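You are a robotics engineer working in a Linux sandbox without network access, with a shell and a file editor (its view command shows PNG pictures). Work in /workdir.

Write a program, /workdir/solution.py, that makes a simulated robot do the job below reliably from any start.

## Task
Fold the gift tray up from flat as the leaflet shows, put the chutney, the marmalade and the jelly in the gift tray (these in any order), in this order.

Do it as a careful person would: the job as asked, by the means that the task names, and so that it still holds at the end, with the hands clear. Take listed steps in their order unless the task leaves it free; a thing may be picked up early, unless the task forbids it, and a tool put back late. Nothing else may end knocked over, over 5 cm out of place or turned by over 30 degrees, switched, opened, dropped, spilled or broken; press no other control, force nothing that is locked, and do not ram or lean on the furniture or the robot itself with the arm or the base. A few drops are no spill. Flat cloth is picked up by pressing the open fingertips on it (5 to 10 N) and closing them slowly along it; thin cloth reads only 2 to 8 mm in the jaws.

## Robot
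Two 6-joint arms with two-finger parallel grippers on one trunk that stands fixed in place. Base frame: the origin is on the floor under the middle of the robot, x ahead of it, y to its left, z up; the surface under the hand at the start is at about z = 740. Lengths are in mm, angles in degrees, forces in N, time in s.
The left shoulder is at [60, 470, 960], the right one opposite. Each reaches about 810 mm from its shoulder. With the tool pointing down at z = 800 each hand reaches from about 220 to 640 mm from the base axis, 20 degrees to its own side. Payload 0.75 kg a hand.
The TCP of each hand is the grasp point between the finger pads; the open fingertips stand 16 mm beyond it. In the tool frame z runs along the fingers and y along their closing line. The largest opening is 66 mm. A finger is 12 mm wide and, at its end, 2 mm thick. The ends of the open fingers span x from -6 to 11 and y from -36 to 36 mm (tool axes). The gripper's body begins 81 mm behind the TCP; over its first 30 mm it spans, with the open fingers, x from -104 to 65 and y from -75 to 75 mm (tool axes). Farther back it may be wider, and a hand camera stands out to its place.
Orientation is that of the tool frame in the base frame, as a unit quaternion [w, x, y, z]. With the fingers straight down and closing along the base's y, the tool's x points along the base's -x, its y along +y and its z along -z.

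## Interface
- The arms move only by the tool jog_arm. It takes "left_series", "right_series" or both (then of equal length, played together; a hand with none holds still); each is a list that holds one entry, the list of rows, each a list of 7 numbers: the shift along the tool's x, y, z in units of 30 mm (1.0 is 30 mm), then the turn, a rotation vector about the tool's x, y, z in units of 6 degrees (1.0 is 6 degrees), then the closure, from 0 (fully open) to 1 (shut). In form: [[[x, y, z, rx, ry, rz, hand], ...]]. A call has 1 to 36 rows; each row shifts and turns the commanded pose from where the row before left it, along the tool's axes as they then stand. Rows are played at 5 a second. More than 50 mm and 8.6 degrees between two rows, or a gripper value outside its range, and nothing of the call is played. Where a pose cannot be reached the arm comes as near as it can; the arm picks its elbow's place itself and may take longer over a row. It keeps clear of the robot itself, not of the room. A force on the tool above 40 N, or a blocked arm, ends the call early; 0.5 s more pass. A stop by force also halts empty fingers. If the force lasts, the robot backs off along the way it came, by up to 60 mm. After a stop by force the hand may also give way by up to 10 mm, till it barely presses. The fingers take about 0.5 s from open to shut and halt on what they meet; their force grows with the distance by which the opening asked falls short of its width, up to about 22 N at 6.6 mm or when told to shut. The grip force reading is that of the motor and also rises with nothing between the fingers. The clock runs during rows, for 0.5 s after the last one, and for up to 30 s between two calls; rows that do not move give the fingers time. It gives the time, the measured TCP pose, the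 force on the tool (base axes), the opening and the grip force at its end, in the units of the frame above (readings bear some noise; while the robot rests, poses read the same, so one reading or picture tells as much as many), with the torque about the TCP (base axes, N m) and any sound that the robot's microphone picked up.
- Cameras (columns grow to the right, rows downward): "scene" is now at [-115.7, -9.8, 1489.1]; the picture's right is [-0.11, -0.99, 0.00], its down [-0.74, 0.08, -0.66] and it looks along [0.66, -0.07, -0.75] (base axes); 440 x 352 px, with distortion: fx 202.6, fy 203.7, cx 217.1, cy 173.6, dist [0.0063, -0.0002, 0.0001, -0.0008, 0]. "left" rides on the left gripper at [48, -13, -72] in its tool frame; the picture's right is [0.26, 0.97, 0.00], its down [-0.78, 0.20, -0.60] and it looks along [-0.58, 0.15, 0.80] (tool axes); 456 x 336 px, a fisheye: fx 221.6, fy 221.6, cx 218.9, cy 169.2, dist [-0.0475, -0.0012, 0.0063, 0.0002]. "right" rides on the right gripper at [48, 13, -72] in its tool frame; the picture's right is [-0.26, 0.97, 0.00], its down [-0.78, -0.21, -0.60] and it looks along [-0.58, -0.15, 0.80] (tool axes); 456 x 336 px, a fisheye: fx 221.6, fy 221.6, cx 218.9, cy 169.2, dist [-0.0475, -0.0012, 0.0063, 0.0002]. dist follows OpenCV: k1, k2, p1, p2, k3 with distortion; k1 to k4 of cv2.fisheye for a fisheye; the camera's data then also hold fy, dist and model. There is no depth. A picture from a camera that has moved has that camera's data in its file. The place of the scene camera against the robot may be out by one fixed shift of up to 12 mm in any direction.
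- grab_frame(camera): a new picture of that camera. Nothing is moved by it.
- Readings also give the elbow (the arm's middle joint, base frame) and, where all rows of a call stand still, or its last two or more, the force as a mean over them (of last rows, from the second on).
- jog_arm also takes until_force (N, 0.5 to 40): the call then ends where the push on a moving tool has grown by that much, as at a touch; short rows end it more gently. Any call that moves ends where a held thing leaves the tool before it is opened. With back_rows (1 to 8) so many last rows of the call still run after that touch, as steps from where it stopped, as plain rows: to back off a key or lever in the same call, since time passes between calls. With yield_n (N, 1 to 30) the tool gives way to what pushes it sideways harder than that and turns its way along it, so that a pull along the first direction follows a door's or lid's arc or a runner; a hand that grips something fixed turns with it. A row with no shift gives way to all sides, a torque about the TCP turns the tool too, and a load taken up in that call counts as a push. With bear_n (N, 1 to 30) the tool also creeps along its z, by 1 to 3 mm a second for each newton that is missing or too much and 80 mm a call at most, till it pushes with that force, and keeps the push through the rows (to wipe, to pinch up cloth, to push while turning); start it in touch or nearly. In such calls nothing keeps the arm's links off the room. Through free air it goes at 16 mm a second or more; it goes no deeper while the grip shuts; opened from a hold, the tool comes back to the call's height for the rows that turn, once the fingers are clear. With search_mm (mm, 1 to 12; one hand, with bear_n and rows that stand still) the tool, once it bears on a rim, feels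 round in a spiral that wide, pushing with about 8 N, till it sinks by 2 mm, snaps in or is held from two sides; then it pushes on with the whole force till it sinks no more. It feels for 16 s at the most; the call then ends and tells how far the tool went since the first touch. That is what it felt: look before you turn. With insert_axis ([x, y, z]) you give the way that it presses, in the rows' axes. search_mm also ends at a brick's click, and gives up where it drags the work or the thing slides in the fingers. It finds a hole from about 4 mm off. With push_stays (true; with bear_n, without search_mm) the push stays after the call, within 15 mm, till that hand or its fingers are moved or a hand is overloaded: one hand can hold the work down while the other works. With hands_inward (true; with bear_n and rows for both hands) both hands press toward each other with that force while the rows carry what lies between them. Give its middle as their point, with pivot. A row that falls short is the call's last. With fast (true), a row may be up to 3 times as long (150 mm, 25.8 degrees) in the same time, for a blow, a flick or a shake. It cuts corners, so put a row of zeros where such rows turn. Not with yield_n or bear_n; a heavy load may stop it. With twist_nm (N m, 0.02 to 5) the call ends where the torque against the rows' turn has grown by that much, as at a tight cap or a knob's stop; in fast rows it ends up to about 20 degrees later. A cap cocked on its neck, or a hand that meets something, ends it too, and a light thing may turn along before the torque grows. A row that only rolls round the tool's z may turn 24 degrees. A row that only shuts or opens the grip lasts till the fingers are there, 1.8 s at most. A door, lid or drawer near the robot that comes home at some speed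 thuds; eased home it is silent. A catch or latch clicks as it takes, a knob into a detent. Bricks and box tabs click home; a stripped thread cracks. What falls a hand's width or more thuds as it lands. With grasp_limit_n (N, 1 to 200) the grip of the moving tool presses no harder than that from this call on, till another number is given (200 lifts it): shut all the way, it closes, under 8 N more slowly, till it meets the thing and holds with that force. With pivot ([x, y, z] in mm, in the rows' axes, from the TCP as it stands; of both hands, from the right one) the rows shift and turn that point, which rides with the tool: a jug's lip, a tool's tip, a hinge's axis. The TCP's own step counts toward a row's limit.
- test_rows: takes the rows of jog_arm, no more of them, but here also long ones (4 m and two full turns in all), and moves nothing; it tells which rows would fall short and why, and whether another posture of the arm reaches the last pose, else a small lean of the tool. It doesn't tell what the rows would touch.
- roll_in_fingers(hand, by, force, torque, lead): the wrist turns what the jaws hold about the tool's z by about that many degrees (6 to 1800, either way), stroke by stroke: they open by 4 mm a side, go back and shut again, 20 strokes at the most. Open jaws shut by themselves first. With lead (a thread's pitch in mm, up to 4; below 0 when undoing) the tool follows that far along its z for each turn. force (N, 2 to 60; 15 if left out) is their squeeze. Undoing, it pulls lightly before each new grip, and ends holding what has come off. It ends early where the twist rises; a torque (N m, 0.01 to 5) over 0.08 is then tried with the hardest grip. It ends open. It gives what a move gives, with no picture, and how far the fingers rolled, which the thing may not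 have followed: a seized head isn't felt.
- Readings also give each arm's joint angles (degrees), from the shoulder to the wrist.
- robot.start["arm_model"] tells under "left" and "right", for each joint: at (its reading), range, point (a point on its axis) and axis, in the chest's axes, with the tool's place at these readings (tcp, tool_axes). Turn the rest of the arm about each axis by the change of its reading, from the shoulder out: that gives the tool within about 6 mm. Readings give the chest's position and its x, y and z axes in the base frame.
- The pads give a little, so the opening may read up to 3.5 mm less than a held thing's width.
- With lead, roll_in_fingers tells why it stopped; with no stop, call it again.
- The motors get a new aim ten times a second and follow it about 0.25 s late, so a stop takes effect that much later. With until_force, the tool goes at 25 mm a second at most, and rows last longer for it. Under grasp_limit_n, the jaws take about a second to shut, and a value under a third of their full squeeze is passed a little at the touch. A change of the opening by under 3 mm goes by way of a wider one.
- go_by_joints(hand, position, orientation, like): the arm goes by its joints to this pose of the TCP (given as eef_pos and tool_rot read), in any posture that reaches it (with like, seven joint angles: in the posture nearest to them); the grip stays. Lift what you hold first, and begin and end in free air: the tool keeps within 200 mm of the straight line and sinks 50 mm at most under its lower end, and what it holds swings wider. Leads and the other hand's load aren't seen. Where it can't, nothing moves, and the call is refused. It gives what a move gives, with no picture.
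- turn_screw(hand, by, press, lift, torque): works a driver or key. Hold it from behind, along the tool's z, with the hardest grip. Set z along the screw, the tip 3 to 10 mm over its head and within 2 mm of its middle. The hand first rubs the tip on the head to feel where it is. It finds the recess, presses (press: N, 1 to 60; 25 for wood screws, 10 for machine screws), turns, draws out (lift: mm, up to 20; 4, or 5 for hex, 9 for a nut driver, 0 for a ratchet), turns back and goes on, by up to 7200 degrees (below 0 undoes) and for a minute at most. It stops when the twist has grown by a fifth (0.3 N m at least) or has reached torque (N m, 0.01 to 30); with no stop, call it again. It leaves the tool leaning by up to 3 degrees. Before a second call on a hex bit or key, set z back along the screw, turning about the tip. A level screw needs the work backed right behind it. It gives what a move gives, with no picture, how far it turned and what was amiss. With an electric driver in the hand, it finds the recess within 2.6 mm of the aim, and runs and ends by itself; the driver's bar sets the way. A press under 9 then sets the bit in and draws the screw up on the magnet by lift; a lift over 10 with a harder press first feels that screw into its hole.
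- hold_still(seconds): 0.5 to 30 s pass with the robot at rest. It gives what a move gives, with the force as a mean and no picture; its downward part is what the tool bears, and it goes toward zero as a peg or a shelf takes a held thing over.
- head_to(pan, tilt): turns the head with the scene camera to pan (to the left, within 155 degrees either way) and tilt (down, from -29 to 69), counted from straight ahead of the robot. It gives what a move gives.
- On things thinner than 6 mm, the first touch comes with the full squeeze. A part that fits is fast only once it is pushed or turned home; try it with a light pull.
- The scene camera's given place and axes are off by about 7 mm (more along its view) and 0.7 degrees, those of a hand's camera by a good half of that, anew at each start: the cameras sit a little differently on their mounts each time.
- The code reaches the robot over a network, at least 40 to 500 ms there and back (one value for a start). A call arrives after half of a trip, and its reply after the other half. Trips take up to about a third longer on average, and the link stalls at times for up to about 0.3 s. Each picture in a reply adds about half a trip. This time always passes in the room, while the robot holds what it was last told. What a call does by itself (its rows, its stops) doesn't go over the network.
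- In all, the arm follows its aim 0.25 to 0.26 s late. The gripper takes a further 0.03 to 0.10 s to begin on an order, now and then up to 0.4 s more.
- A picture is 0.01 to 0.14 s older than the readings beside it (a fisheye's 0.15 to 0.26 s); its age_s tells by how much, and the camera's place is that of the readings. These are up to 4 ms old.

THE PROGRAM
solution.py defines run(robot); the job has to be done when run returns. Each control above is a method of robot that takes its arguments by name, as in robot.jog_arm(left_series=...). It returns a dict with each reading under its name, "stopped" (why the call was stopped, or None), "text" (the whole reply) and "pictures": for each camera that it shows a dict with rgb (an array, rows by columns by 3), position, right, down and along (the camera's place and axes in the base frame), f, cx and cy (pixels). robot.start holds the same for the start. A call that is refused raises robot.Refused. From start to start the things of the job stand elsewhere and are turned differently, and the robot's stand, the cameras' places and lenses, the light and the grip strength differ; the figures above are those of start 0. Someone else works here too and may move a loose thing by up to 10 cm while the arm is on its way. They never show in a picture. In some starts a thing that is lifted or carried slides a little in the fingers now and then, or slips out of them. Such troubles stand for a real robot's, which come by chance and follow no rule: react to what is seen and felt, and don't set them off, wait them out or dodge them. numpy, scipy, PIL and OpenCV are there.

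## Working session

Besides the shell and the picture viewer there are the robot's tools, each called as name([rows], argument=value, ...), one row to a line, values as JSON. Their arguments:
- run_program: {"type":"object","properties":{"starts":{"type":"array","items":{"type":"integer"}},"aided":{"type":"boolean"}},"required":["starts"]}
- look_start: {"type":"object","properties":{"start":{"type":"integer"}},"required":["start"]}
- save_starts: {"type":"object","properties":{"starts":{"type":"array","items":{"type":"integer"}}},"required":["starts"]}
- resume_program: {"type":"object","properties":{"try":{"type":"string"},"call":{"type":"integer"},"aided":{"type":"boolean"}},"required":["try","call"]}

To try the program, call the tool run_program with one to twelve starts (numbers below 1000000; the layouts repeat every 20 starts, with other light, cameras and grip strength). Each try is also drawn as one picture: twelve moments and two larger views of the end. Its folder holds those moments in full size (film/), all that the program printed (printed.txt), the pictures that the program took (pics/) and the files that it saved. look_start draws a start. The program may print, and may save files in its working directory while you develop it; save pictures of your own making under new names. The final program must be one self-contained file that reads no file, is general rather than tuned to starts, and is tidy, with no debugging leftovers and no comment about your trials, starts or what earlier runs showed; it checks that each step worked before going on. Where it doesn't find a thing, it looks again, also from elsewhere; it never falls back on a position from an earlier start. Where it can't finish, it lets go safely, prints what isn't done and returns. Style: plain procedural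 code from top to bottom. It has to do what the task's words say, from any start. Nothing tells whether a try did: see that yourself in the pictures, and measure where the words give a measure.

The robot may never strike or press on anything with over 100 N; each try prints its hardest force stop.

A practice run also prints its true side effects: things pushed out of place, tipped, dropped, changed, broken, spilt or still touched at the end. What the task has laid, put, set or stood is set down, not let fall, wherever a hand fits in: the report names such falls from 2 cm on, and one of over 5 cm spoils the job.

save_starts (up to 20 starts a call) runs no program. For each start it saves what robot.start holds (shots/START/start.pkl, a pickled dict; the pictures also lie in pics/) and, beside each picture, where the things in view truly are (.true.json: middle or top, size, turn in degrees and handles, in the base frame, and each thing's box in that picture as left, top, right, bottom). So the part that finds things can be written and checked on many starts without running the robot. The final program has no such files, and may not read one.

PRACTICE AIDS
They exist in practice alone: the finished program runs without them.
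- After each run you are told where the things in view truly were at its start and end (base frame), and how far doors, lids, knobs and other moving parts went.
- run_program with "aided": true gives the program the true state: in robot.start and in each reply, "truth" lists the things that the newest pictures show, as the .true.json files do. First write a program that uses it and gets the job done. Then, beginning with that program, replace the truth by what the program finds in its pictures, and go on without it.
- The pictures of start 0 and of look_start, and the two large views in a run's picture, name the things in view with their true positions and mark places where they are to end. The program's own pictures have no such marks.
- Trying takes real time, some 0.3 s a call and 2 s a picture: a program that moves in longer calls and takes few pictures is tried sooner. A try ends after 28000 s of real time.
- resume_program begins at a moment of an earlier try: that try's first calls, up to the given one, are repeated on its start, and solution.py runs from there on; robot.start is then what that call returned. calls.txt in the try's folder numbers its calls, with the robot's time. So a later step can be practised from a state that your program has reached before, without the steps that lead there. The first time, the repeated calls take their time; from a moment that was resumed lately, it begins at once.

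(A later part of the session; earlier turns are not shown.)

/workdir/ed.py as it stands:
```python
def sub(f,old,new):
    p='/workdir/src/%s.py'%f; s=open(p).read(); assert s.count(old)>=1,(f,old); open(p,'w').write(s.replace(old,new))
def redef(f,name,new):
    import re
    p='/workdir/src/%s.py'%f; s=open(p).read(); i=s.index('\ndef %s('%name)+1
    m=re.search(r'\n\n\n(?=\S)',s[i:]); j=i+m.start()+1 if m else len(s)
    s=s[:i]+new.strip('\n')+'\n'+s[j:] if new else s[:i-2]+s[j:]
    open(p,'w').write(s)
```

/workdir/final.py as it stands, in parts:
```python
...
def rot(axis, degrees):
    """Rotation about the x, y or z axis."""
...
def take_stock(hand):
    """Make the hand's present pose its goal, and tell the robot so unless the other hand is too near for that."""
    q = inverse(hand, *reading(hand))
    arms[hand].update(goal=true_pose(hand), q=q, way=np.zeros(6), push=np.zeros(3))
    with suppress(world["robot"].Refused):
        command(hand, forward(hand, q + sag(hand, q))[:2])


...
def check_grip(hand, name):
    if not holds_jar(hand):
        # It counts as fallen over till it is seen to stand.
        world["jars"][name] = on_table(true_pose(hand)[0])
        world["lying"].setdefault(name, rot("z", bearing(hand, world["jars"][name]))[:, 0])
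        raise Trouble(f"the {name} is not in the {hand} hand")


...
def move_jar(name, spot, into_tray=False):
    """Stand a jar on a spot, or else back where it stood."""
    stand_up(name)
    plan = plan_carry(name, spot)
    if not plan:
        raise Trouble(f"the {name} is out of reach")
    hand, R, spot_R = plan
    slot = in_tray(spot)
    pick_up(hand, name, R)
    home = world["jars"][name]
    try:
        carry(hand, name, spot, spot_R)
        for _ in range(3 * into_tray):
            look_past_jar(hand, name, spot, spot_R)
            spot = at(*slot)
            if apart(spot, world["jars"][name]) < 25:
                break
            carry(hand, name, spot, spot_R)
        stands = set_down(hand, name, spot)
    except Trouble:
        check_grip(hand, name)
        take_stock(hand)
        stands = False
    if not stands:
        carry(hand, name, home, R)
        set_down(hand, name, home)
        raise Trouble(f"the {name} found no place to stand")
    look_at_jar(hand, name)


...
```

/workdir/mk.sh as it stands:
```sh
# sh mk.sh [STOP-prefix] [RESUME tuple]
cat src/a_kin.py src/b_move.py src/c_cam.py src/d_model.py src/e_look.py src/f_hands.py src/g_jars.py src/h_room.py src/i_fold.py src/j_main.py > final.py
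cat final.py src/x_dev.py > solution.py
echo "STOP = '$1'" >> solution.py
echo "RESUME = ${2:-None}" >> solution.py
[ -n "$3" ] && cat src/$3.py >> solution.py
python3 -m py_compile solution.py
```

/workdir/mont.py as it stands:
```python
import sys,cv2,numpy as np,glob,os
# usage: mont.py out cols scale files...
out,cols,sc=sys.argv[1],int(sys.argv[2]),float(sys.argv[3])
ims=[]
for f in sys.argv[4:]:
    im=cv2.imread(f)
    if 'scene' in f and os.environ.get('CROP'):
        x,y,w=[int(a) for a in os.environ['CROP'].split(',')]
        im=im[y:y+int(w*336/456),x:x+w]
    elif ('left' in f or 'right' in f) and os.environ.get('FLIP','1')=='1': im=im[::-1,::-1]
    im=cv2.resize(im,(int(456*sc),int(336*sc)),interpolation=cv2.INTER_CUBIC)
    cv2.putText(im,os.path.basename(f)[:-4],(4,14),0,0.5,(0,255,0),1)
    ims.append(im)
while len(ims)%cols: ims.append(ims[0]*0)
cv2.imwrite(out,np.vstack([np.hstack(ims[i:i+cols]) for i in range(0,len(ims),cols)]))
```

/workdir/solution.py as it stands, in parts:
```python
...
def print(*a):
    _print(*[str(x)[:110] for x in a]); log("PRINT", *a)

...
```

resume_program(try="082_start345", call=327, aided=true)

```text
start 345: the program ran to its end; ended at 882 s after 40 calls; force stops 0; side effects: none; picture: runs/085_start345/film.png
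truly, at the start (base frame, mm): gift tray middle [503.0, 22.0, 741.0], turned -79.0 degrees; chutney middle [574.0, 400.0, 771.0], turned 115.0 degrees; gift tray inside top [507.0, 23.0, 743.0], turned -79.0 degrees; marmalade middle [320.0, 33.0, 771.0], turned 25.0 degrees; jelly middle [353.0, -216.0, 771.0], turned -105.0 degrees; gift tray left front ear middle [396.0, 146.0, 741.0], turned to -0.0 degrees (shut 90.0, open 0.0); gift tray left inner wall middle [464.0, 213.0, 741.0], turned to -0.0 degrees (shut 90.0, open 0.0); gift tray left wall top middle [469.0, 188.0, 741.0], turned to -0.0 degrees (shut 90.0, open 0.0); gift tray left outer wall middle [474.0, 163.0, 741.0], turned to 0.0 degrees (shut 90.0, open 0.0); gift tray left back ear middle [553.0, 178.0, 741.0], turned to 0.0 degrees (shut 90.0, open 0.0); gift tray front wall middle [423.0, 6.0, 741.0], turned to -0.0 degrees (shut 90.0, open 0.0); gift tray right front ear middle [452.0, -134.0, 741.0], turned to 0.0 degrees (shut 90.0, open 0.0); gift tray back wall middle [583.0, 38.0, 741.0], turned to -0.0 degrees (shut 90.0, open 0.0); gift tray right outer wall middle [531.0, -119.0, 741.0], turned to 0.0 degrees (shut 90.0, open 0.0); gift tray right wall top middle [536.0, -144.0, 741.0], turned to -0.0 degrees (shut 90.0, open 0.0); gift tray right inner wall middle [541.0, -169.0, 741.0], turned to -0.0 degrees (shut 90.0, open 0.0)
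truly, at the end (base frame, mm): gift tray middle [415.0, 7.0, 741.0], turned -84.0 degrees; chutney middle [411.0, 73.0, 774.0], turned 73.0 degrees; gift tray inside top [419.0, 7.0, 743.0], turned -84.0 degrees; marmalade middle [419.0, 9.0, 774.0], turned 64.0 degrees; jelly middle [424.0, -61.0, 774.0], turned -73.0 degrees; gift tray left wall top middle [403.0, 124.0, 786.0], turned to 90.9 degrees (shut 90.0, open 0.0); gift tray left front ear middle [369.0, 121.0, 763.0], turned to 89.5 degrees (shut 90.0, open 0.0); gift tray left outer wall middle [403.0, 128.0, 764.0], turned to 89.3 degrees (shut 90.0, open 0.0); gift tray left inner wall middle [403.0, 120.0, 764.0], turned to 88.2 degrees (shut 90.0, open 0.0); gift tray right wall top middle [426.0, -110.0, 786.0], turned to 89.4 degrees (shut 90.0, open 0.0); gift tray right outer wall middle [426.0, -113.0, 764.0], turned to 89.3 degrees (shut 90.0, open 0.0); gift tray right inner wall middle [426.0, -106.0, 764.0], turned to 89.7 degrees (shut 90.0, open 0.0); gift tray right back ear middle [461.0, -107.0, 764.0], turned to 89.5 degrees (shut 90.0, open 0.0)
truly, parts that move: gift tray left front ear turns from 90 (shut) to 0 (open) degrees: -0 at the start, -0 to 89.5 on the way, 89.5 at the end; gift tray left inner wall turns from 90 (shut) to 0 (open) degrees: -0 at the start, -0 to 88.2 on the way, 88.2 at the end; gift tray left wall top turns from 90 (shut) to 0 (open) degrees: -0 at the start, -0 to 90.9 on the way, 90.9 at the end; gift tray left outer wall turns from 90 (shut) to 0 (open) degrees: 0 at the start, 0 to 89.3 on the way, 89.3 at the end; gift tray left back ear turns from 90 (shut) to 0 (open) degrees: 0 at the start, 0 to 89.5 on the way, 89.5 at the end; gift tray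 front wall turns from 90 (shut) to 0 (open) degrees: -0 at the start, -0 to 89.2 on the way, 89.2 at the end; gift tray right front ear turns from 90 (shut) to 0 (open) degrees: 0 at the start, 0 to 89.5 on the way, 89.5 at the end; gift tray back wall turns from 90 (shut) to 0 (open) degrees: -0 at the start, -0 to 86.7 on the way, 86.7 at the end
The tray is folded and holds the three jars.
```

```bash
cd /workdir; R=runs/$(ls runs | tail -1); echo $R; cut -c1-170 $R/log.txt; ls $R/pics | grep png | tail -16 | tr '\n' ' '
```

```text
runs/085_start345
#1 take_stock:5 | nr=90 fl=90 Ro=89 Rr=89 Ri=90 Lo=89 Lr=91 Li=88 @[415 7 6] chu[574 400 771 0] mar[419 9 774 0] jel[424 -61 774 0] 
#2 take_stock:5 | 
#3 look_round:1 | 
  survey 1 err[-5 -5 -1] depth 140 [-10 -12] [-34  -8] [-6 -8] 
#5 inspect:2 l[1 188 84] e[1 -2 -1] w66 r[-144 -421 220] e[2 0 0] w66 | N=89 F=87 
  look 2 l 139 0.95 err[-6  6 -3] dz-0.2 tw [-1.  -3.2] nl=89(0)
#7 inspect:2 l[1 190 85] e[1 0 0] w66 r[-132 -436 220] e[2 0 0] w66 | fr=90 
  look 3 l 160 0.91 err[-7  4 -3] dz0.9 tw [-0.5 -2.4] nl=89(0)
== put the chutney in call 8 t=829
#9 look_round:1 l[-84 426 222] e[-1 2 2] w66 r[-130 -434 221] e[2 0 1] w66 | 
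  survey 4 err[-7  4 -3] depth 140 [-10 -12] [-8  4] [-11   4] 
#11 pick_up:1 l[181 367 89] e[1 0 0] w66 | 
  jar 5 l chutney moved 16.1 err [0. 1.] dz3.5 
#13 pick_up:6 l[194 380 79] e[3 0 3] w66 | 
#14 settle:10 l[189 380 73] e[-2 1 -3] w66 | 
#15 settle:10 l[192 380 78] e[1 0 2] w66 | 
#16 settle:10 l[190 378 76] e[0 -2 0] w66 | 
  jar 6 l chutney moved 2.1 err [-2.  2.] dz2.1 
#18 pick_up:13 l[188 378 34] e[-1 -2 0] w66 | 
#19 pick_up:14 l[188 379 33] e[-1 -1 -1] w42 | 
#20 carry:13 l[-1 64 131] e[-3 0 -1] w42 | chu[401 68 869 1] 
  slip 0.0
  grip lean 10 yaw -49
#22 carry:13 l[-77 82 112] e[-3 2 -4] w42 | nl=90 chu[323 81 850 1] 
  slip 0.0
  look 9 l 65 0.81 err[ 4  8 -1] dz3.5 tw [-2.6 -3.3] 
#25 carry:13 l[5 143 117] e[0 1 1] w42 | chu[402 148 853 2] 
  slip 0.0
  look 11 l 48 0.91 err[3 7 0] dz2.3 tw [-0.1 -3.3] 
#28 carry:13 l[-1 64 130] e[-2 0 -2] w42 | chu[401 69 867 2] 
  slip 0.0
  -- the real one
  look 13 l 62 0.98 err[ 3  8 -1] dz2.3 tw [-0.5 -2.9] 
#31 set_down:4 l[0 67 57] e[-1 3 -2] w42 | chu[410 76 794 2] 
#32 lower_jar:8 l[0 67 49] e[-1 3 -2] w42 | chu[409 76 786 2] 
#33 lower_jar:8 l[0 67 42] e[-1 3 -1] w42 | chu[409 76 779 2] 
#34 lower_jar:8 l[0 67 37] e[-1 2 2] w42 | chu[410 75 774 2] 
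#35 lower_jar:8 l[2 64 37] e[1 0 9] w42 | 
#36 lower_jar:11 l[2 64 37] e[1 0 0] w42 | 
#37 set_down:10 l[2 66 86] e[1 1 1] w66 | 
  jar 14 l chutney moved 0.8 err [1. 7.] dz-1.7 
#39 look_round:1 l[-81 425 216] e[-1 1 -4] w66 r[-155 -433 221] e[3 0 1] w66 | 
  survey 15 err[ 3  8 -1] depth 140 [1 7] [-8  4] [-11   4] 
PRINT The tray is folded and holds the three jars.
END t=881 N=89 F=87 nr=90 nl=90 fr=90 fl=90 Ro=89 Rr=89 Ri=90 Lo=89 Lr=91 Li=88
384_scene.png 386_left.png 388_left.png 390_scene.png 392_left.png 397_left.png 401_left.png 403_left.png 404_left.png 406_left.png 407_left.png 409_left.png 410_left.png 418_left.png 421_scene.png 
```

```bash
cd /workdir && cat >> src/y9.py <<'E'

_plan = plan_carry
def plan_carry(name, spot):
    hand, R, spot_R = _plan(name, spot)
    return hand, R, rot("z", -46) @ spot_R
E
sh mk.sh "" None y9
```

```text
(no output)
```

resume_program(try="082_start345", call=327, aided=true)

```text
start 345: the program ran to its end; ended at 884 s after 43 calls; force stops 0; side effects: none; picture: runs/086_start345/film.png
truly, at the start (base frame, mm): gift tray middle [503.0, 22.0, 741.0], turned -79.0 degrees; chutney middle [574.0, 400.0, 771.0], turned 115.0 degrees; gift tray inside top [507.0, 23.0, 743.0], turned -79.0 degrees; marmalade middle [320.0, 33.0, 771.0], turned 25.0 degrees; jelly middle [353.0, -216.0, 771.0], turned -105.0 degrees; gift tray left front ear middle [396.0, 146.0, 741.0], turned to -0.0 degrees (shut 90.0, open 0.0); gift tray left inner wall middle [464.0, 213.0, 741.0], turned to -0.0 degrees (shut 90.0, open 0.0); gift tray left wall top middle [469.0, 188.0, 741.0], turned to -0.0 degrees (shut 90.0, open 0.0); gift tray left outer wall middle [474.0, 163.0, 741.0], turned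 to 0.0 degrees (shut 90.0, open 0.0); gift tray left back ear middle [553.0, 178.0, 741.0], turned to 0.0 degrees (shut 90.0, open 0.0); gift tray front wall middle [423.0, 6.0, 741.0], turned to -0.0 degrees (shut 90.0, open 0.0); gift tray right front ear middle [452.0, -134.0, 741.0], turned to 0.0 degrees (shut 90.0, open 0.0); gift tray back wall middle [583.0, 38.0, 741.0], turned to -0.0 degrees (shut 90.0, open 0.0); gift tray right outer wall middle [531.0, -119.0, 741.0], turned to 0.0 degrees (shut 90.0, open 0.0); gift tray right wall top middle [536.0, -144.0, 741.0], turned to -0.0 degrees (shut 90.0, open 0.0); gift tray right inner wall middle [541.0, -169.0, 741.0], turned to -0.0 degrees (shut 90.0, open 0.0)
truly, at the end (base frame, mm): gift tray middle [415.0, 7.0, 741.0], turned -84.0 degrees; chutney middle [407.0, 72.0, 774.0], turned 28.0 degrees; gift tray inside top [418.0, 7.0, 743.0], turned -84.0 degrees; marmalade middle [419.0, 9.0, 774.0], turned 64.0 degrees; jelly middle [424.0, -61.0, 774.0], turned -73.0 degrees; gift tray left wall top middle [403.0, 124.0, 786.0], turned to 90.9 degrees (shut 90.0, open 0.0); gift tray left outer wall middle [403.0, 128.0, 764.0], turned to 89.3 degrees (shut 90.0, open 0.0); gift tray right wall top middle [426.0, -110.0, 786.0], turned to 89.4 degrees (shut 90.0, open 0.0); gift tray right front ear middle [392.0, -113.0, 763.0], turned to 89.5 degrees (shut 90.0, open 0.0); gift tray left inner wall middle [403.0, 120.0, 764.0], turned to 88.2 degrees (shut 90.0, open 0.0); gift tray left back ear middle [438.0, 128.0, 764.0], turned to 89.5 degrees (shut 90.0, open 0.0); gift tray right outer wall middle [426.0, -113.0, 764.0], turned to 89.3 degrees (shut 90.0, open 0.0); gift tray right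 inner wall middle [426.0, -106.0, 764.0], turned to 89.7 degrees (shut 90.0, open 0.0); gift tray right back ear middle [461.0, -107.0, 764.0], turned to 89.5 degrees (shut 90.0, open 0.0)
truly, parts that move: gift tray left front ear turns from 90 (shut) to 0 (open) degrees: -0 at the start, -0 to -0 on the way, -0 at the end; gift tray left inner wall turns from 90 (shut) to 0 (open) degrees: -0 at the start, -0 to 88.2 on the way, 88.2 at the end; gift tray left wall top turns from 90 (shut) to 0 (open) degrees: -0 at the start, -0 to 90.9 on the way, 90.9 at the end; gift tray left outer wall turns from 90 (shut) to 0 (open) degrees: 0 at the start, 0 to 89.3 on the way, 89.3 at the end; gift tray left back ear turns from 90 (shut) to 0 (open) degrees: 0 at the start, 0 to 89.5 on the way, 89.5 at the end; gift tray front wall turns from 90 (shut) to 0 (open) degrees: -0 at the start, -0 to 89.2 on the way, 89.2 at the end; gift tray right front ear turns from 90 (shut) to 0 (open) degrees: 0 at the start, 0 to 89.5 on the way, 89.5 at the end; gift tray back wall turns from 90 (shut) to 0 (open) degrees: -0 at the start, -0 to 86.7 on the way, 86.7 at the end
The tray is folded and holds the three jars.
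```

```bash
cd /workdir; R=runs/$(ls runs | tail -1); echo $R; cut -c1-170 $R/log.txt | sed -n '/pick_up:14/,$p'; ls $R/pics | grep png | tail -16 | tr '\n' ' '
```

```text
runs/086_start345
#18 pick_up:14 l[189 380 34] e[0 0 0] w42 | 
#19 carry:13 l[-3 63 117] e[-2 -1 1] w42 | chu[400 69 853 2] 
  slip 0.0
  grip lean 10 yaw -95
#21 carry:13 l[-43 130 114] e[-2 0 -2] w42 | chu[356 134 850 1] 
  slip 0.2
  look 9 l 57 0.84 err[ 1  6 -1] dz0.5 tw [-0.2 -2.8] nl=89(0)
#24 carry:13 l[57 116 117] e[0 1 1] w42 | chu[457 127 854 2] 
  slip 0.0
  look 11 l 65 0.97 err[ 2  5 -1] dz-0.2 tw [-0.2 -2.6] nl=89(0)
#27 carry:13 l[-2 65 114] e[-2 1 -2] w42 | chu[400 71 852 2] 
  slip 0.0
  -- the real one
  look 13 left FAILED
#30 carry:13 l[6 124 112] e[-2 1 -4] w42 | chu[406 131 850 2] 
  slip 0.0
  look 15 l 62 0.70 err[2 6 0] dz3.5 tw [ 0.5 -2.7] nl=89(0)
#33 carry:13 l[-8 63 117] e[-1 -1 1] w42 | chu[401 70 851 2] 
  slip 0.0
#35 set_down:4 l[-1 66 59] e[0 2 0] w42 | chu[407 74 793 2] 
#36 lower_jar:8 l[-1 66 50] e[-1 2 -1] w42 | chu[407 74 785 2] 
#37 lower_jar:8 l[-1 66 43] e[0 2 0] w42 | chu[408 73 778 2] 
#38 lower_jar:8 l[0 65 40] e[0 1 4] w42 | chu[408 72 774 1] 
#39 lower_jar:11 l[0 64 40] e[0 0 0] w42 | 
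#40 set_down:10 l[0 65 87] e[0 1 1] w66 | 
  jar 17 l chutney moved 2.1 err [2. 5.] dz0.9 
#42 look_round:1 l[-75 428 222] e[-2 1 2] w66 r[-158 -430 221] e[3 -1 1] w66 | 
  survey 18 err[2 6 0] depth 140 [2 5] [-8  4] [-11   4] 
PRINT The tray is folded and holds the three jars.
END t=884 N=89 F=87 nr=90 nl=0 fr=90 fl=90 Ro=89 Rr=89 Ri=90 Lo=89 Lr=91 Li=88
388_left.png 390_scene.png 392_left.png 396_left.png 400_left.png 402_left.png 403_left.png 405_left.png 406_left.png 408_left.png 409_left.png 411_left.png 412_left.png 414_left.png 421_left.png 424_scene.png 
```

```bash
cd /workdir && P=runs/081_start335/pics; python mont.py v/m.png 3 1.1 $P/424_right.png $P/432_right.png $P/443_right.png $P/445_right.png $P/450_right.png $P/463_right.png; grep -n "^def look_at_jar" -A48 final.py; grep -n "^def fit_lid" -A45 final.py
```

```text
800:def look_at_jar(hand, name):
801-    """Find a jar, upright or lying, with a hand's camera; gives how far it is from where it was thought to be."""
802-    picture, camera, near = grab(hand), hand_camera(hand), world["jars"][name]
803-    rest, fits = copy.deepcopy(picture), []
804-    while len(fits) < 3 and all(clearness < 0.6 for _, clearness in fits):
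805-        foot, score = find_lid(rest, camera, name, near[0] + np.arange(-120, 121, 2.0), near[1] + np.arange(-120, 121, 2.0))
806-        fits.append(fit_lid(picture, camera, foot + 4 * unit((foot - camera[0]) * [1, 1, 0])) if score > 0.15 else (foot, 0))
807-        hide_jars(rest, camera, [foot])
808-    foot, clearness = max(fits, key=lambda fit: fit[1])
809-    lying, middle, heading = fit_lying(picture, camera, name, on_table(fits[0][0])) if clearness < 0.7 else (0, None, None)
810-    if lying > max(0.48, clearness - 0.08):
811-        world["jars"][name], world["lying"][name] = on_table(middle), rot("z", heading)[:, 0]
812-    elif clearness > 0.45:
813-        world["jars"][name] = on_table(foot)
814-        world["lying"].pop(name, None)
815-        correct(hand, arms[hand]["shift"] + (TABLE - foot[2]) * UP, arms[hand]["twist"])
816-    else:
817-        raise Trouble(f"the {hand} camera doesn't see the {name}")
818-    return apart(world["jars"][name], near)
819-
820-
821-def find_jars(picture):
822-    feet, camera = {}, camera_of(picture)
823-    for name in ("jelly", "chutney", "marmalade"):
824-        foot, score = find_lid(picture, camera, name, np.arange(world["edge"] - 15, 760, 3.0), np.arange(-620, 620, 3.0))
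825-        if score > 0.35:
826-            feet[name] = foot + 7 * unit((foot - camera[0]) * [1, 1, 0])
827-            hide_jars(picture, camera, [feet[name]])
828-    return feet
829-
830-
831-# ---- Common moves
832-
833-def route(hand, tip, R, gap=66):
834-    """The legs to a pose, by way of a height that clears the jars and the wrist's mid-range."""
835-    here, here_R = arms[hand]["goal"]
836-    start, end = [vec(point[0], point[1], max(point[2], TABLE + 105)) for point in (here, tip)]
837-    halfway = [to((start + end) / 2, DOWN, gap)] if abs(yaw_of(R @ DOWN) - yaw_of(here_R @ DOWN)) > 120 else []
838-    return [to(push=0 * UP, rows=3 if arms[hand]["push"].any() else 1), to(start, step=15),
839-            *halfway, to(end, R, gap), to(tip, step=15), to(rows=2)]
840-
841-
842-def route_aside(hand):
843-    return route(hand, vec(300, 430 * SIDE[hand], 960), DOWN)
844-
845-
846-def hover(hand, tip, R):
847-    """Go to a pose over the tray and find the tray from there."""
848-    origin, axes = world["origin"], world["axes"]
757:def fit_lid(picture, camera, foot, lower=6):
758-    """Lay an upright jar's rim on the picture's colour edges; gives the jar's foot and how clearly the rim is seen."""
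759-    ways = np.array([rot("z", a)[0] for a in range(0, 360, 8)])
760-    weight = np.where(ways @ (camera[0] - foot) < JAR_RADIUS, 1, 0.3)
761-    for step, blur, levels in ((2.0, 1.8, lower // 2), (0.6, 1.2, 3)):
762-        feet = foot + step * np.mgrid[-6:7, -6:7, -levels:4].reshape(3, -1).T
763-        clearness = edge_strength(picture, camera, feet[:, None] + JAR_HEIGHT * UP + LID_RADIUS * ways, blur * ways) @ weight / weight.sum()
764-        foot = feet[np.argmax(clearness)]
765-    return foot, clearness.max()
766-
767-
768-def fit_heading(picture, camera, colour, middle, heading, step, n):
769-    """The best place near this one for a jar lying with its lid this way: by its outline, its lid's colour and its dark neck."""
770-    axis, sight = rot("z", heading)[:, 0], camera[0] - middle
771-    side = unit(np.cross(axis, sight))
772-
773-    def radial(degrees):
774-        return np.cos(np.radians(degrees)) * np.cross(side, axis) + np.sin(np.radians(degrees)) * side
775-
776-    marks = [(along, 22.5, a, 0) for along in (-24, -18, -12, -6, 0, 21, 25, 29) for a in (-81, 81)]
777-    marks += [(19, LID_RADIUS, a, -1) for a in range(-60, 61, 12)]
778-    marks += [(along, r, a + 180 * (sight @ axis / along > 1), np.sign(along)) for along, r in ((-29, 20.5), (30.5, 22)) for a in range(-75, 76, 15)]
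779-    along, r, a, end = np.array(marks).T[..., None]
780-    ways = np.where(end, np.cross(radial(a + 90), sight), radial(a))
781-    ways *= (1 + step / 2) / np.linalg.norm(ways, axis=1, keepdims=True)
782-    middles = (middle + step * np.mgrid[-n:n + 1, -n:n + 1, 0:1].reshape(3, -1).T)[:, None]
783-    band = radial(np.linspace(-52, 52, 7)[:, None])
784-    lid, neck, label = [project(picture, camera, middles + s * axis + radius * band) for s, radius in ((25, 22), (14, 19), (-12, 23))]
785-    darker = (sample(picture["tones"], label) - sample(picture["tones"], neck))[..., 0].mean(1)
786-    score = edge_strength(picture, camera, middles + along * axis + r * radial(a), ways).mean(1)
787-    score += 0.3 * np.minimum(sample(colour, lid) - 0.6, 0).mean(1) + 0.2 * np.minimum(darker - 0.5, 0)
788-    return score.max(), middles[np.argmax(score), 0], heading
789-
790-
791-def fit_lying(picture, camera, name, near):
792-    """Lay a jar on its side on the picture; gives how clearly it is seen, its middle, and the heading of its lid."""
793-    colour = lid_colour(picture, name)
794-    fits = [fit_heading(picture, camera, colour, near + JAR_RADIUS * UP, heading, 3, 18) for heading in range(0, 360, 12)]
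795-    fits = [fit_heading(picture, camera, colour, middle, heading + turn, 1.2, 4)
796-            for _, middle, heading in sorted(fits, key=lambda fit: fit[0])[-5:] for turn in range(-8, 9, 4)]
797-    return max(fits, key=lambda fit: fit[0])
798-
799-
800-def look_at_jar(hand, name):
801-    """Find a jar, upright or lying, with a hand's camera; gives how far it is from where it was thought to be."""
802-    picture, camera, near = grab(hand), hand_camera(hand), world["jars"][name]
```

View /workdir/v/m.png

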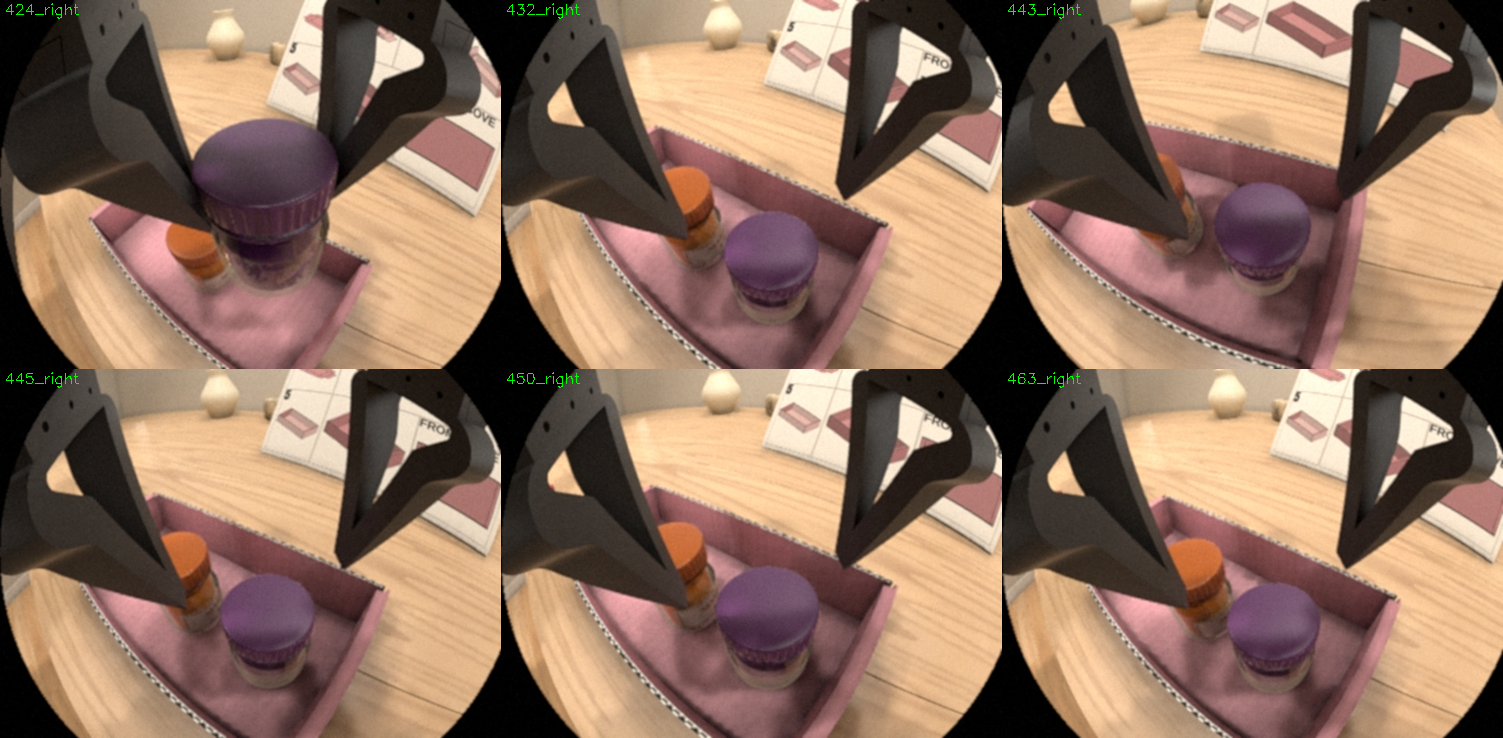

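```bash
cd /workdir && python - <<'E'
from ed import *
sub('g_jars', '''    except Trouble:
        check_grip(hand, name)
        take_stock(hand)
''', '''    except Trouble as trouble:
        check_grip(hand, name)
        print(f"putting the {name} back: {trouble}")
        take_stock(hand)
''')
E
sh mk.sh "" && cp final.py solution.py && diff final_082.py solution.py; python -m py_compile solution.py && md5sum solution.py; grep -n "open(\|pickle\|truth" solution.py
```

```text
1084a1085,1098
> def look_past_jar(hand, name, spot, R):
>     """Find the tray from over a spot in it or, where the held jar hides too much of it, from farther back or aside."""
>     with suppress(Trouble):
>         return look(hand)
>     for aside in (0, -50, 50):
>         carry(hand, name, spot + R @ vec(60, aside, 0), R)
>         with suppress(Trouble):
>             look(hand)
>             break
>     else:
>         raise Trouble(f"the {hand} camera doesn't make out the tray")
>     carry(hand, name, spot, R)
> 
> 
1098c1112
<             look(hand)
---
>             look_past_jar(hand, name, spot, spot_R)
1104c1118
<     except Trouble:
---
>     except Trouble as trouble:
1105a1120
>         print(f"putting the {name} back: {trouble}")
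937936d2fbe2e9b934b638193c46f034  solution.py
```

run_program(starts=[360,362,365,367,371,373,374,379,385,368,370,376])

```text
start 360: the program ran to its end; ended at 792 s after 326 calls; force stops 0; side effects: none; picture: runs/087_start360/film.png
truly, at the start (base frame, mm): gift tray middle [491.0, -93.0, 741.0], turned 85.0 degrees; chutney middle [351.0, 295.0, 771.0], turned 95.0 degrees; gift tray inside top [487.0, -92.0, 743.0], turned 85.0 degrees; marmalade middle [350.0, -330.0, 771.0], turned 153.0 degrees; jelly middle [350.0, -498.0, 771.0], turned 42.0 degrees; gift tray right back ear middle [422.0, 56.0, 741.0], turned to -0.0 degrees (shut 90.0, open 0.0); gift tray back wall middle [409.0, -86.0, 741.0], turned to -0.0 degrees (shut 90.0, open 0.0); gift tray right outer wall middle [502.0, 50.0, 741.0], turned to 0.0 degrees (shut 90.0, open 0.0); gift tray right wall top middle [504.0, 76.0, 741.0], turned to -0.0 degrees (shut 90.0, open 0.0); gift tray left inner wall middle [475.0, -287.0, 741.0], turned to -0.0 degrees (shut 90.0, open 0.0); gift tray right inner wall middle [506.0, 101.0, 741.0], turned to -0.0 degrees (shut 90.0, open 0.0); gift tray left back ear middle [399.0, -229.0, 741.0], turned to 0.0 degrees (shut 90.0, open 0.0); gift tray left wall top middle [477.0, -262.0, 741.0], turned to -0.0 degrees (shut 90.0, open 0.0); gift tray left outer wall middle [479.0, -236.0, 741.0], turned to 0.0 degrees (shut 90.0, open 0.0); gift tray right front ear middle [582.0, 43.0, 741.0], turned to 0.0 degrees (shut 90.0, open 0.0); gift tray left front ear middle [560.0, -242.0, 741.0], turned to -0.0 degrees (shut 90.0, open 0.0)
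truly, at the end (base frame, mm): gift tray middle [403.0, 5.0, 741.0], turned 91.0 degrees; chutney middle [403.0, 70.0, 774.0], turned 64.0 degrees; gift tray inside top [399.0, 4.0, 743.0], turned 91.0 degrees; marmalade middle [403.0, 6.0, 774.0], turned -148.0 degrees; jelly middle [408.0, -61.0, 774.0], turned 99.0 degrees; gift tray right wall top middle [401.0, 122.0, 786.0], turned to 90.8 degrees (shut 90.0, open 0.0); gift tray left wall top middle [405.0, -113.0, 786.0], turned to 92.1 degrees (shut 90.0, open 0.0); gift tray right outer wall middle [401.0, 126.0, 764.0], turned to 89.3 degrees (shut 90.0, open 0.0); gift tray right inner wall middle [401.0, 118.0, 764.0], turned to 88.3 degrees (shut 90.0, open 0.0); gift tray left outer wall middle [405.0, -117.0, 764.0], turned to 89.3 degrees (shut 90.0, open 0.0); gift tray left inner wall middle [405.0, -109.0, 764.0], turned to 87.0 degrees (shut 90.0, open 0.0); gift tray left front ear middle [440.0, -113.0, 764.0], turned to 89.5 degrees (shut 90.0, open 0.0)
truly, parts that move: gift tray right back ear turns from 90 (shut) to 0 (open) degrees: -0 at the start, -76.7 to 169.7 on the way, 89.5 at the end; gift tray back wall turns from 90 (shut) to 0 (open) degrees: -0 at the start, -0 to 160.3 on the way, 88.9 at the end; gift tray right outer wall turns from 90 (shut) to 0 (open) degrees: 0 at the start, 0 to 90.4 on the way, 89.3 at the end; gift tray right wall top turns from 90 (shut) to 0 (open) degrees: -0 at the start, -0.1 to 98 on the way, 90.8 at the end; gift tray left inner wall turns from 90 (shut) to 0 (open) degrees: -0 at the start, -0 to 110.9 on the way, 87 at the end; gift tray right inner wall turns from 90 (shut) to 0 (open) degrees: -0 at the start, -0 to 105.3 on the way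, 88.3 at the end; gift tray left back ear turns from 90 (shut) to 0 (open) degrees: 0 at the start, -76.7 to 167.3 on the way, 89.5 at the end; gift tray left wall top turns from 90 (shut) to 0 (open) degrees: -0 at the start, -0.1 to 98.5 on the way, 92.1 at the end
The tray is folded and holds the three jars.

start 362: the program ran to its end; ended at 813 s after 349 calls; force stops 0; side effects: none; picture: runs/087_start362/film.png
truly, at the start (base frame, mm): gift tray middle [406.0, 103.0, 741.0], turned -109.0 degrees; chutney middle [321.0, 324.0, 771.0], turned -19.0 degrees; gift tray inside top [410.0, 102.0, 743.0], turned -109.0 degrees; marmalade middle [570.0, 15.0, 771.0], turned 26.0 degrees; jelly middle [348.0, -236.0, 771.0], turned -138.0 degrees; gift tray left front ear middle [377.0, 264.0, 741.0], turned to -0.0 degrees (shut 90.0, open 0.0); gift tray right inner wall middle [342.0, -81.0, 741.0], turned to -0.0 degrees (shut 90.0, open 0.0); gift tray right wall top middle [351.0, -57.0, 741.0], turned to -0.0 degrees (shut 90.0, open 0.0); gift tray left outer wall middle [453.0, 239.0, 741.0], turned to 0.0 degrees (shut 90.0, open 0.0); gift tray left wall top middle [461.0, 263.0, 741.0], turned to -0.0 degrees (shut 90.0, open 0.0); gift tray right outer wall middle [359.0, -33.0, 741.0], turned to 0.0 degrees (shut 90.0, open 0.0); gift tray left inner wall middle [470.0, 287.0, 741.0], turned to -0.0 degrees (shut 90.0, open 0.0); gift tray right back ear middle [435.0, -58.0, 741.0], turned to -0.0 degrees (shut 90.0, open 0.0); gift tray right front ear middle [283.0, -6.0, 741.0], turned to 0.0 degrees (shut 90.0, open 0.0); gift tray front wall middle [329.0, 130.0, 741.0], turned to -0.0 degrees (shut 90.0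, open 0.0); gift tray left back ear middle [529.0, 212.0, 741.0], turned to 0.0 degrees (shut 90.0, open 0.0)
truly, at the end (base frame, mm): gift tray middle [394.0, 15.0, 741.0], turned -97.0 degrees; chutney middle [404.0, 85.0, 774.0], turned -57.0 degrees; gift tray inside top [398.0, 15.0, 743.0], turned -97.0 degrees; marmalade middle [395.0, 16.0, 774.0], turned -7.0 degrees; jelly middle [391.0, -49.0, 774.0], turned -126.0 degrees; gift tray left wall top middle [410.0, 132.0, 786.0], turned to 91.2 degrees (shut 90.0, open 0.0); gift tray left front ear middle [376.0, 136.0, 763.0], turned to 89.5 degrees (shut 90.0, open 0.0); gift tray left outer wall middle [410.0, 135.0, 764.0], turned to 89.3 degrees (shut 90.0, open 0.0); gift tray left inner wall middle [409.0, 128.0, 764.0], turned to 87.9 degrees (shut 90.0, open 0.0); gift tray right wall top middle [379.0, -101.0, 786.0], turned to 89.6 degrees (shut 90.0, open 0.0); gift tray right outer wall middle [379.0, -105.0, 764.0], turned to 89.3 degrees (shut 90.0, open 0.0); gift tray right inner wall middle [380.0, -98.0, 764.0], turned to 89.5 degrees (shut 90.0, open 0.0); gift tray right back ear middle [414.0, -106.0, 764.0], turned to 89.5 degrees (shut 90.0, open 0.0)
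truly, parts that move: gift tray left front ear turns from 90 (shut) to 0 (open) degrees: -0 at the start, -78.7 to 172 on the way, 89.5 at the end; gift tray right inner wall turns from 90 (shut) to 0 (open) degrees: -0 at the start, -0 to 110 on the way, 89.5 at the end; gift tray right wall top turns from 90 (shut) to 0 (open) degrees: -0 at the start, -0.2 to 98.5 on the way, 89.6 at the end; gift tray left outer wall turns from 90 (shut) to 0 (open) degrees: 0 at the start, 0 to 90.6 on the way, 89.3 at the end; gift tray left wall top turns from 90 (shut) to 0 (open) degrees: -0 at the start, -0 to 98.6 on the way, 91.2 at the end; gift tray right outer wall turns from 90 (shut) to 0 (open) degrees: 0 at the start, 0 to 90 on the way, 89.3 at the end; gift tray left inner wall turns from 90 (shut) to 0 (open) degrees: -0 at the start, -0 to 102.3 on the way, 87.9 at the end; gift tray right back ear turns from 90 (shut) to 0 (open) degrees: -0 at the start, -46.4 to 170.4 on the way, 89.5 at the end
The tray is folded and holds the three jars.

start 365: the program ran to its end; ended at 1008 s after 403 calls; force stops 0; side effects: none; picture: runs/087_start365/film.png
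truly, at the start (base frame, mm): gift tray middle [503.0, 22.0, 741.0], turned -79.0 degrees; chutney middle [574.0, 400.0, 771.0], turned 115.0 degrees; gift tray inside top [507.0, 23.0, 743.0], turned -79.0 degrees; marmalade middle [320.0, 33.0, 771.0], turned 25.0 degrees; jelly middle [353.0, -216.0, 771.0], turned -105.0 degrees; gift tray left inner wall middle [464.0, 213.0, 741.0], turned to -0.0 degrees (shut 90.0, open 0.0); gift tray left wall top middle [469.0, 188.0, 741.0], turned to -0.0 degrees (shut 90.0, open 0.0); gift tray left front ear middle [396.0, 146.0, 741.0], turned to -0.0 degrees (shut 90.0, open 0.0); gift tray left outer wall middle [475.0, 162.0, 741.0], turned to 0.0 degrees (shut 90.0, open 0.0); gift tray left back ear middle [553.0, 178.0, 741.0], turned to 0.0 degrees (shut 90.0, open 0.0); gift tray right front ear middle [452.0, -134.0, 741.0], turned to 0.0 degrees (shut 90.0, open 0.0); gift tray front wall middle [423.0, 6.0, 741.0], turned to -0.0 degrees (shut 90.0, open 0.0); gift tray right outer wall middle [531.0, -119.0, 741.0], turned to 0.0 degrees (shut 90.0, open 0.0); gift tray right wall top middle [536.0, -144.0, 741.0], turned to -0.0 degrees (shut 90.0, open 0.0); gift tray right inner wall middle [541.0, -169.0, 741.0], turned to -0.0 degrees (shut 90.0, open 0.0); gift tray back wall middle [583.0, 38.0, 741.0], turned to -0.0 degrees (shut 90.0, open 0.0)
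truly, at the end (base frame, mm): gift tray middle [404.0, 7.0, 741.0], turned -86.0 degrees; chutney middle [385.0, 83.0, 774.0], turned 73.0 degrees; gift tray inside top [408.0, 7.0, 743.0], turned -86.0 degrees; marmalade middle [410.0, 11.0, 774.0], turned 61.0 degrees; jelly middle [413.0, -65.0, 774.0], turned -94.0 degrees; gift tray left wall top middle [396.0, 124.0, 786.0], turned to 90.7 degrees (shut 90.0, open 0.0); gift tray left outer wall middle [396.0, 128.0, 764.0], turned to 89.4 degrees (shut 90.0, open 0.0); gift tray right wall top middle [412.0, -111.0, 787.0], turned to 89.0 degrees (shut 90.0, open 0.0); gift tray left inner wall middle [397.0, 121.0, 764.0], turned to 88.4 degrees (shut 90.0, open 0.0); gift tray right outer wall middle [412.0, -114.0, 764.0], turned to 89.3 degrees (shut 90.0, open 0.0); gift tray right inner wall middle [412.0, -107.0, 764.0], turned to 90.1 degrees (shut 90.0, open 0.0)
truly, parts that move: gift tray left inner wall turns from 90 (shut) to 0 (open) degrees: -0 at the start, -0 to 110 on the way, 88.4 at the end; gift tray left wall top turns from 90 (shut) to 0 (open) degrees: -0 at the start, -0 to 98.4 on the way, 90.7 at the end; gift tray left front ear turns from 90 (shut) to 0 (open) degrees: -0 at the start, -77.4 to 169.1 on the way, 89.5 at the end; gift tray left outer wall turns from 90 (shut) to 0 (open) degrees: 0 at the start, 0 to 90.5 on the way, 89.4 at the end; gift tray left back ear turns from 90 (shut) to 0 (open) degrees: 0 at the start, -78.9 to 172 on the way, 89.5 at the end; gift tray right front ear turns from 90 (shut) to 0 (open) degrees: 0 at the start, -77.4 to 168.4 on the way, 89.5 at the end; gift tray front wall turns from 90 (shut) to 0 (open) degrees: -0 at the start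, -0 to 160.6 on the way, 91.1 at the end; gift tray right outer wall turns from 90 (shut) to 0 (open) degrees: 0 at the start, 0 to 90.5 on the way, 89.3 at the end
raise the far wall: not done yet
The tray is folded and holds the three jars.

start 367: the program ran to its end; ended at 812 s after 322 calls; force stops 0; side effects: none; picture: runs/087_start367/film.png
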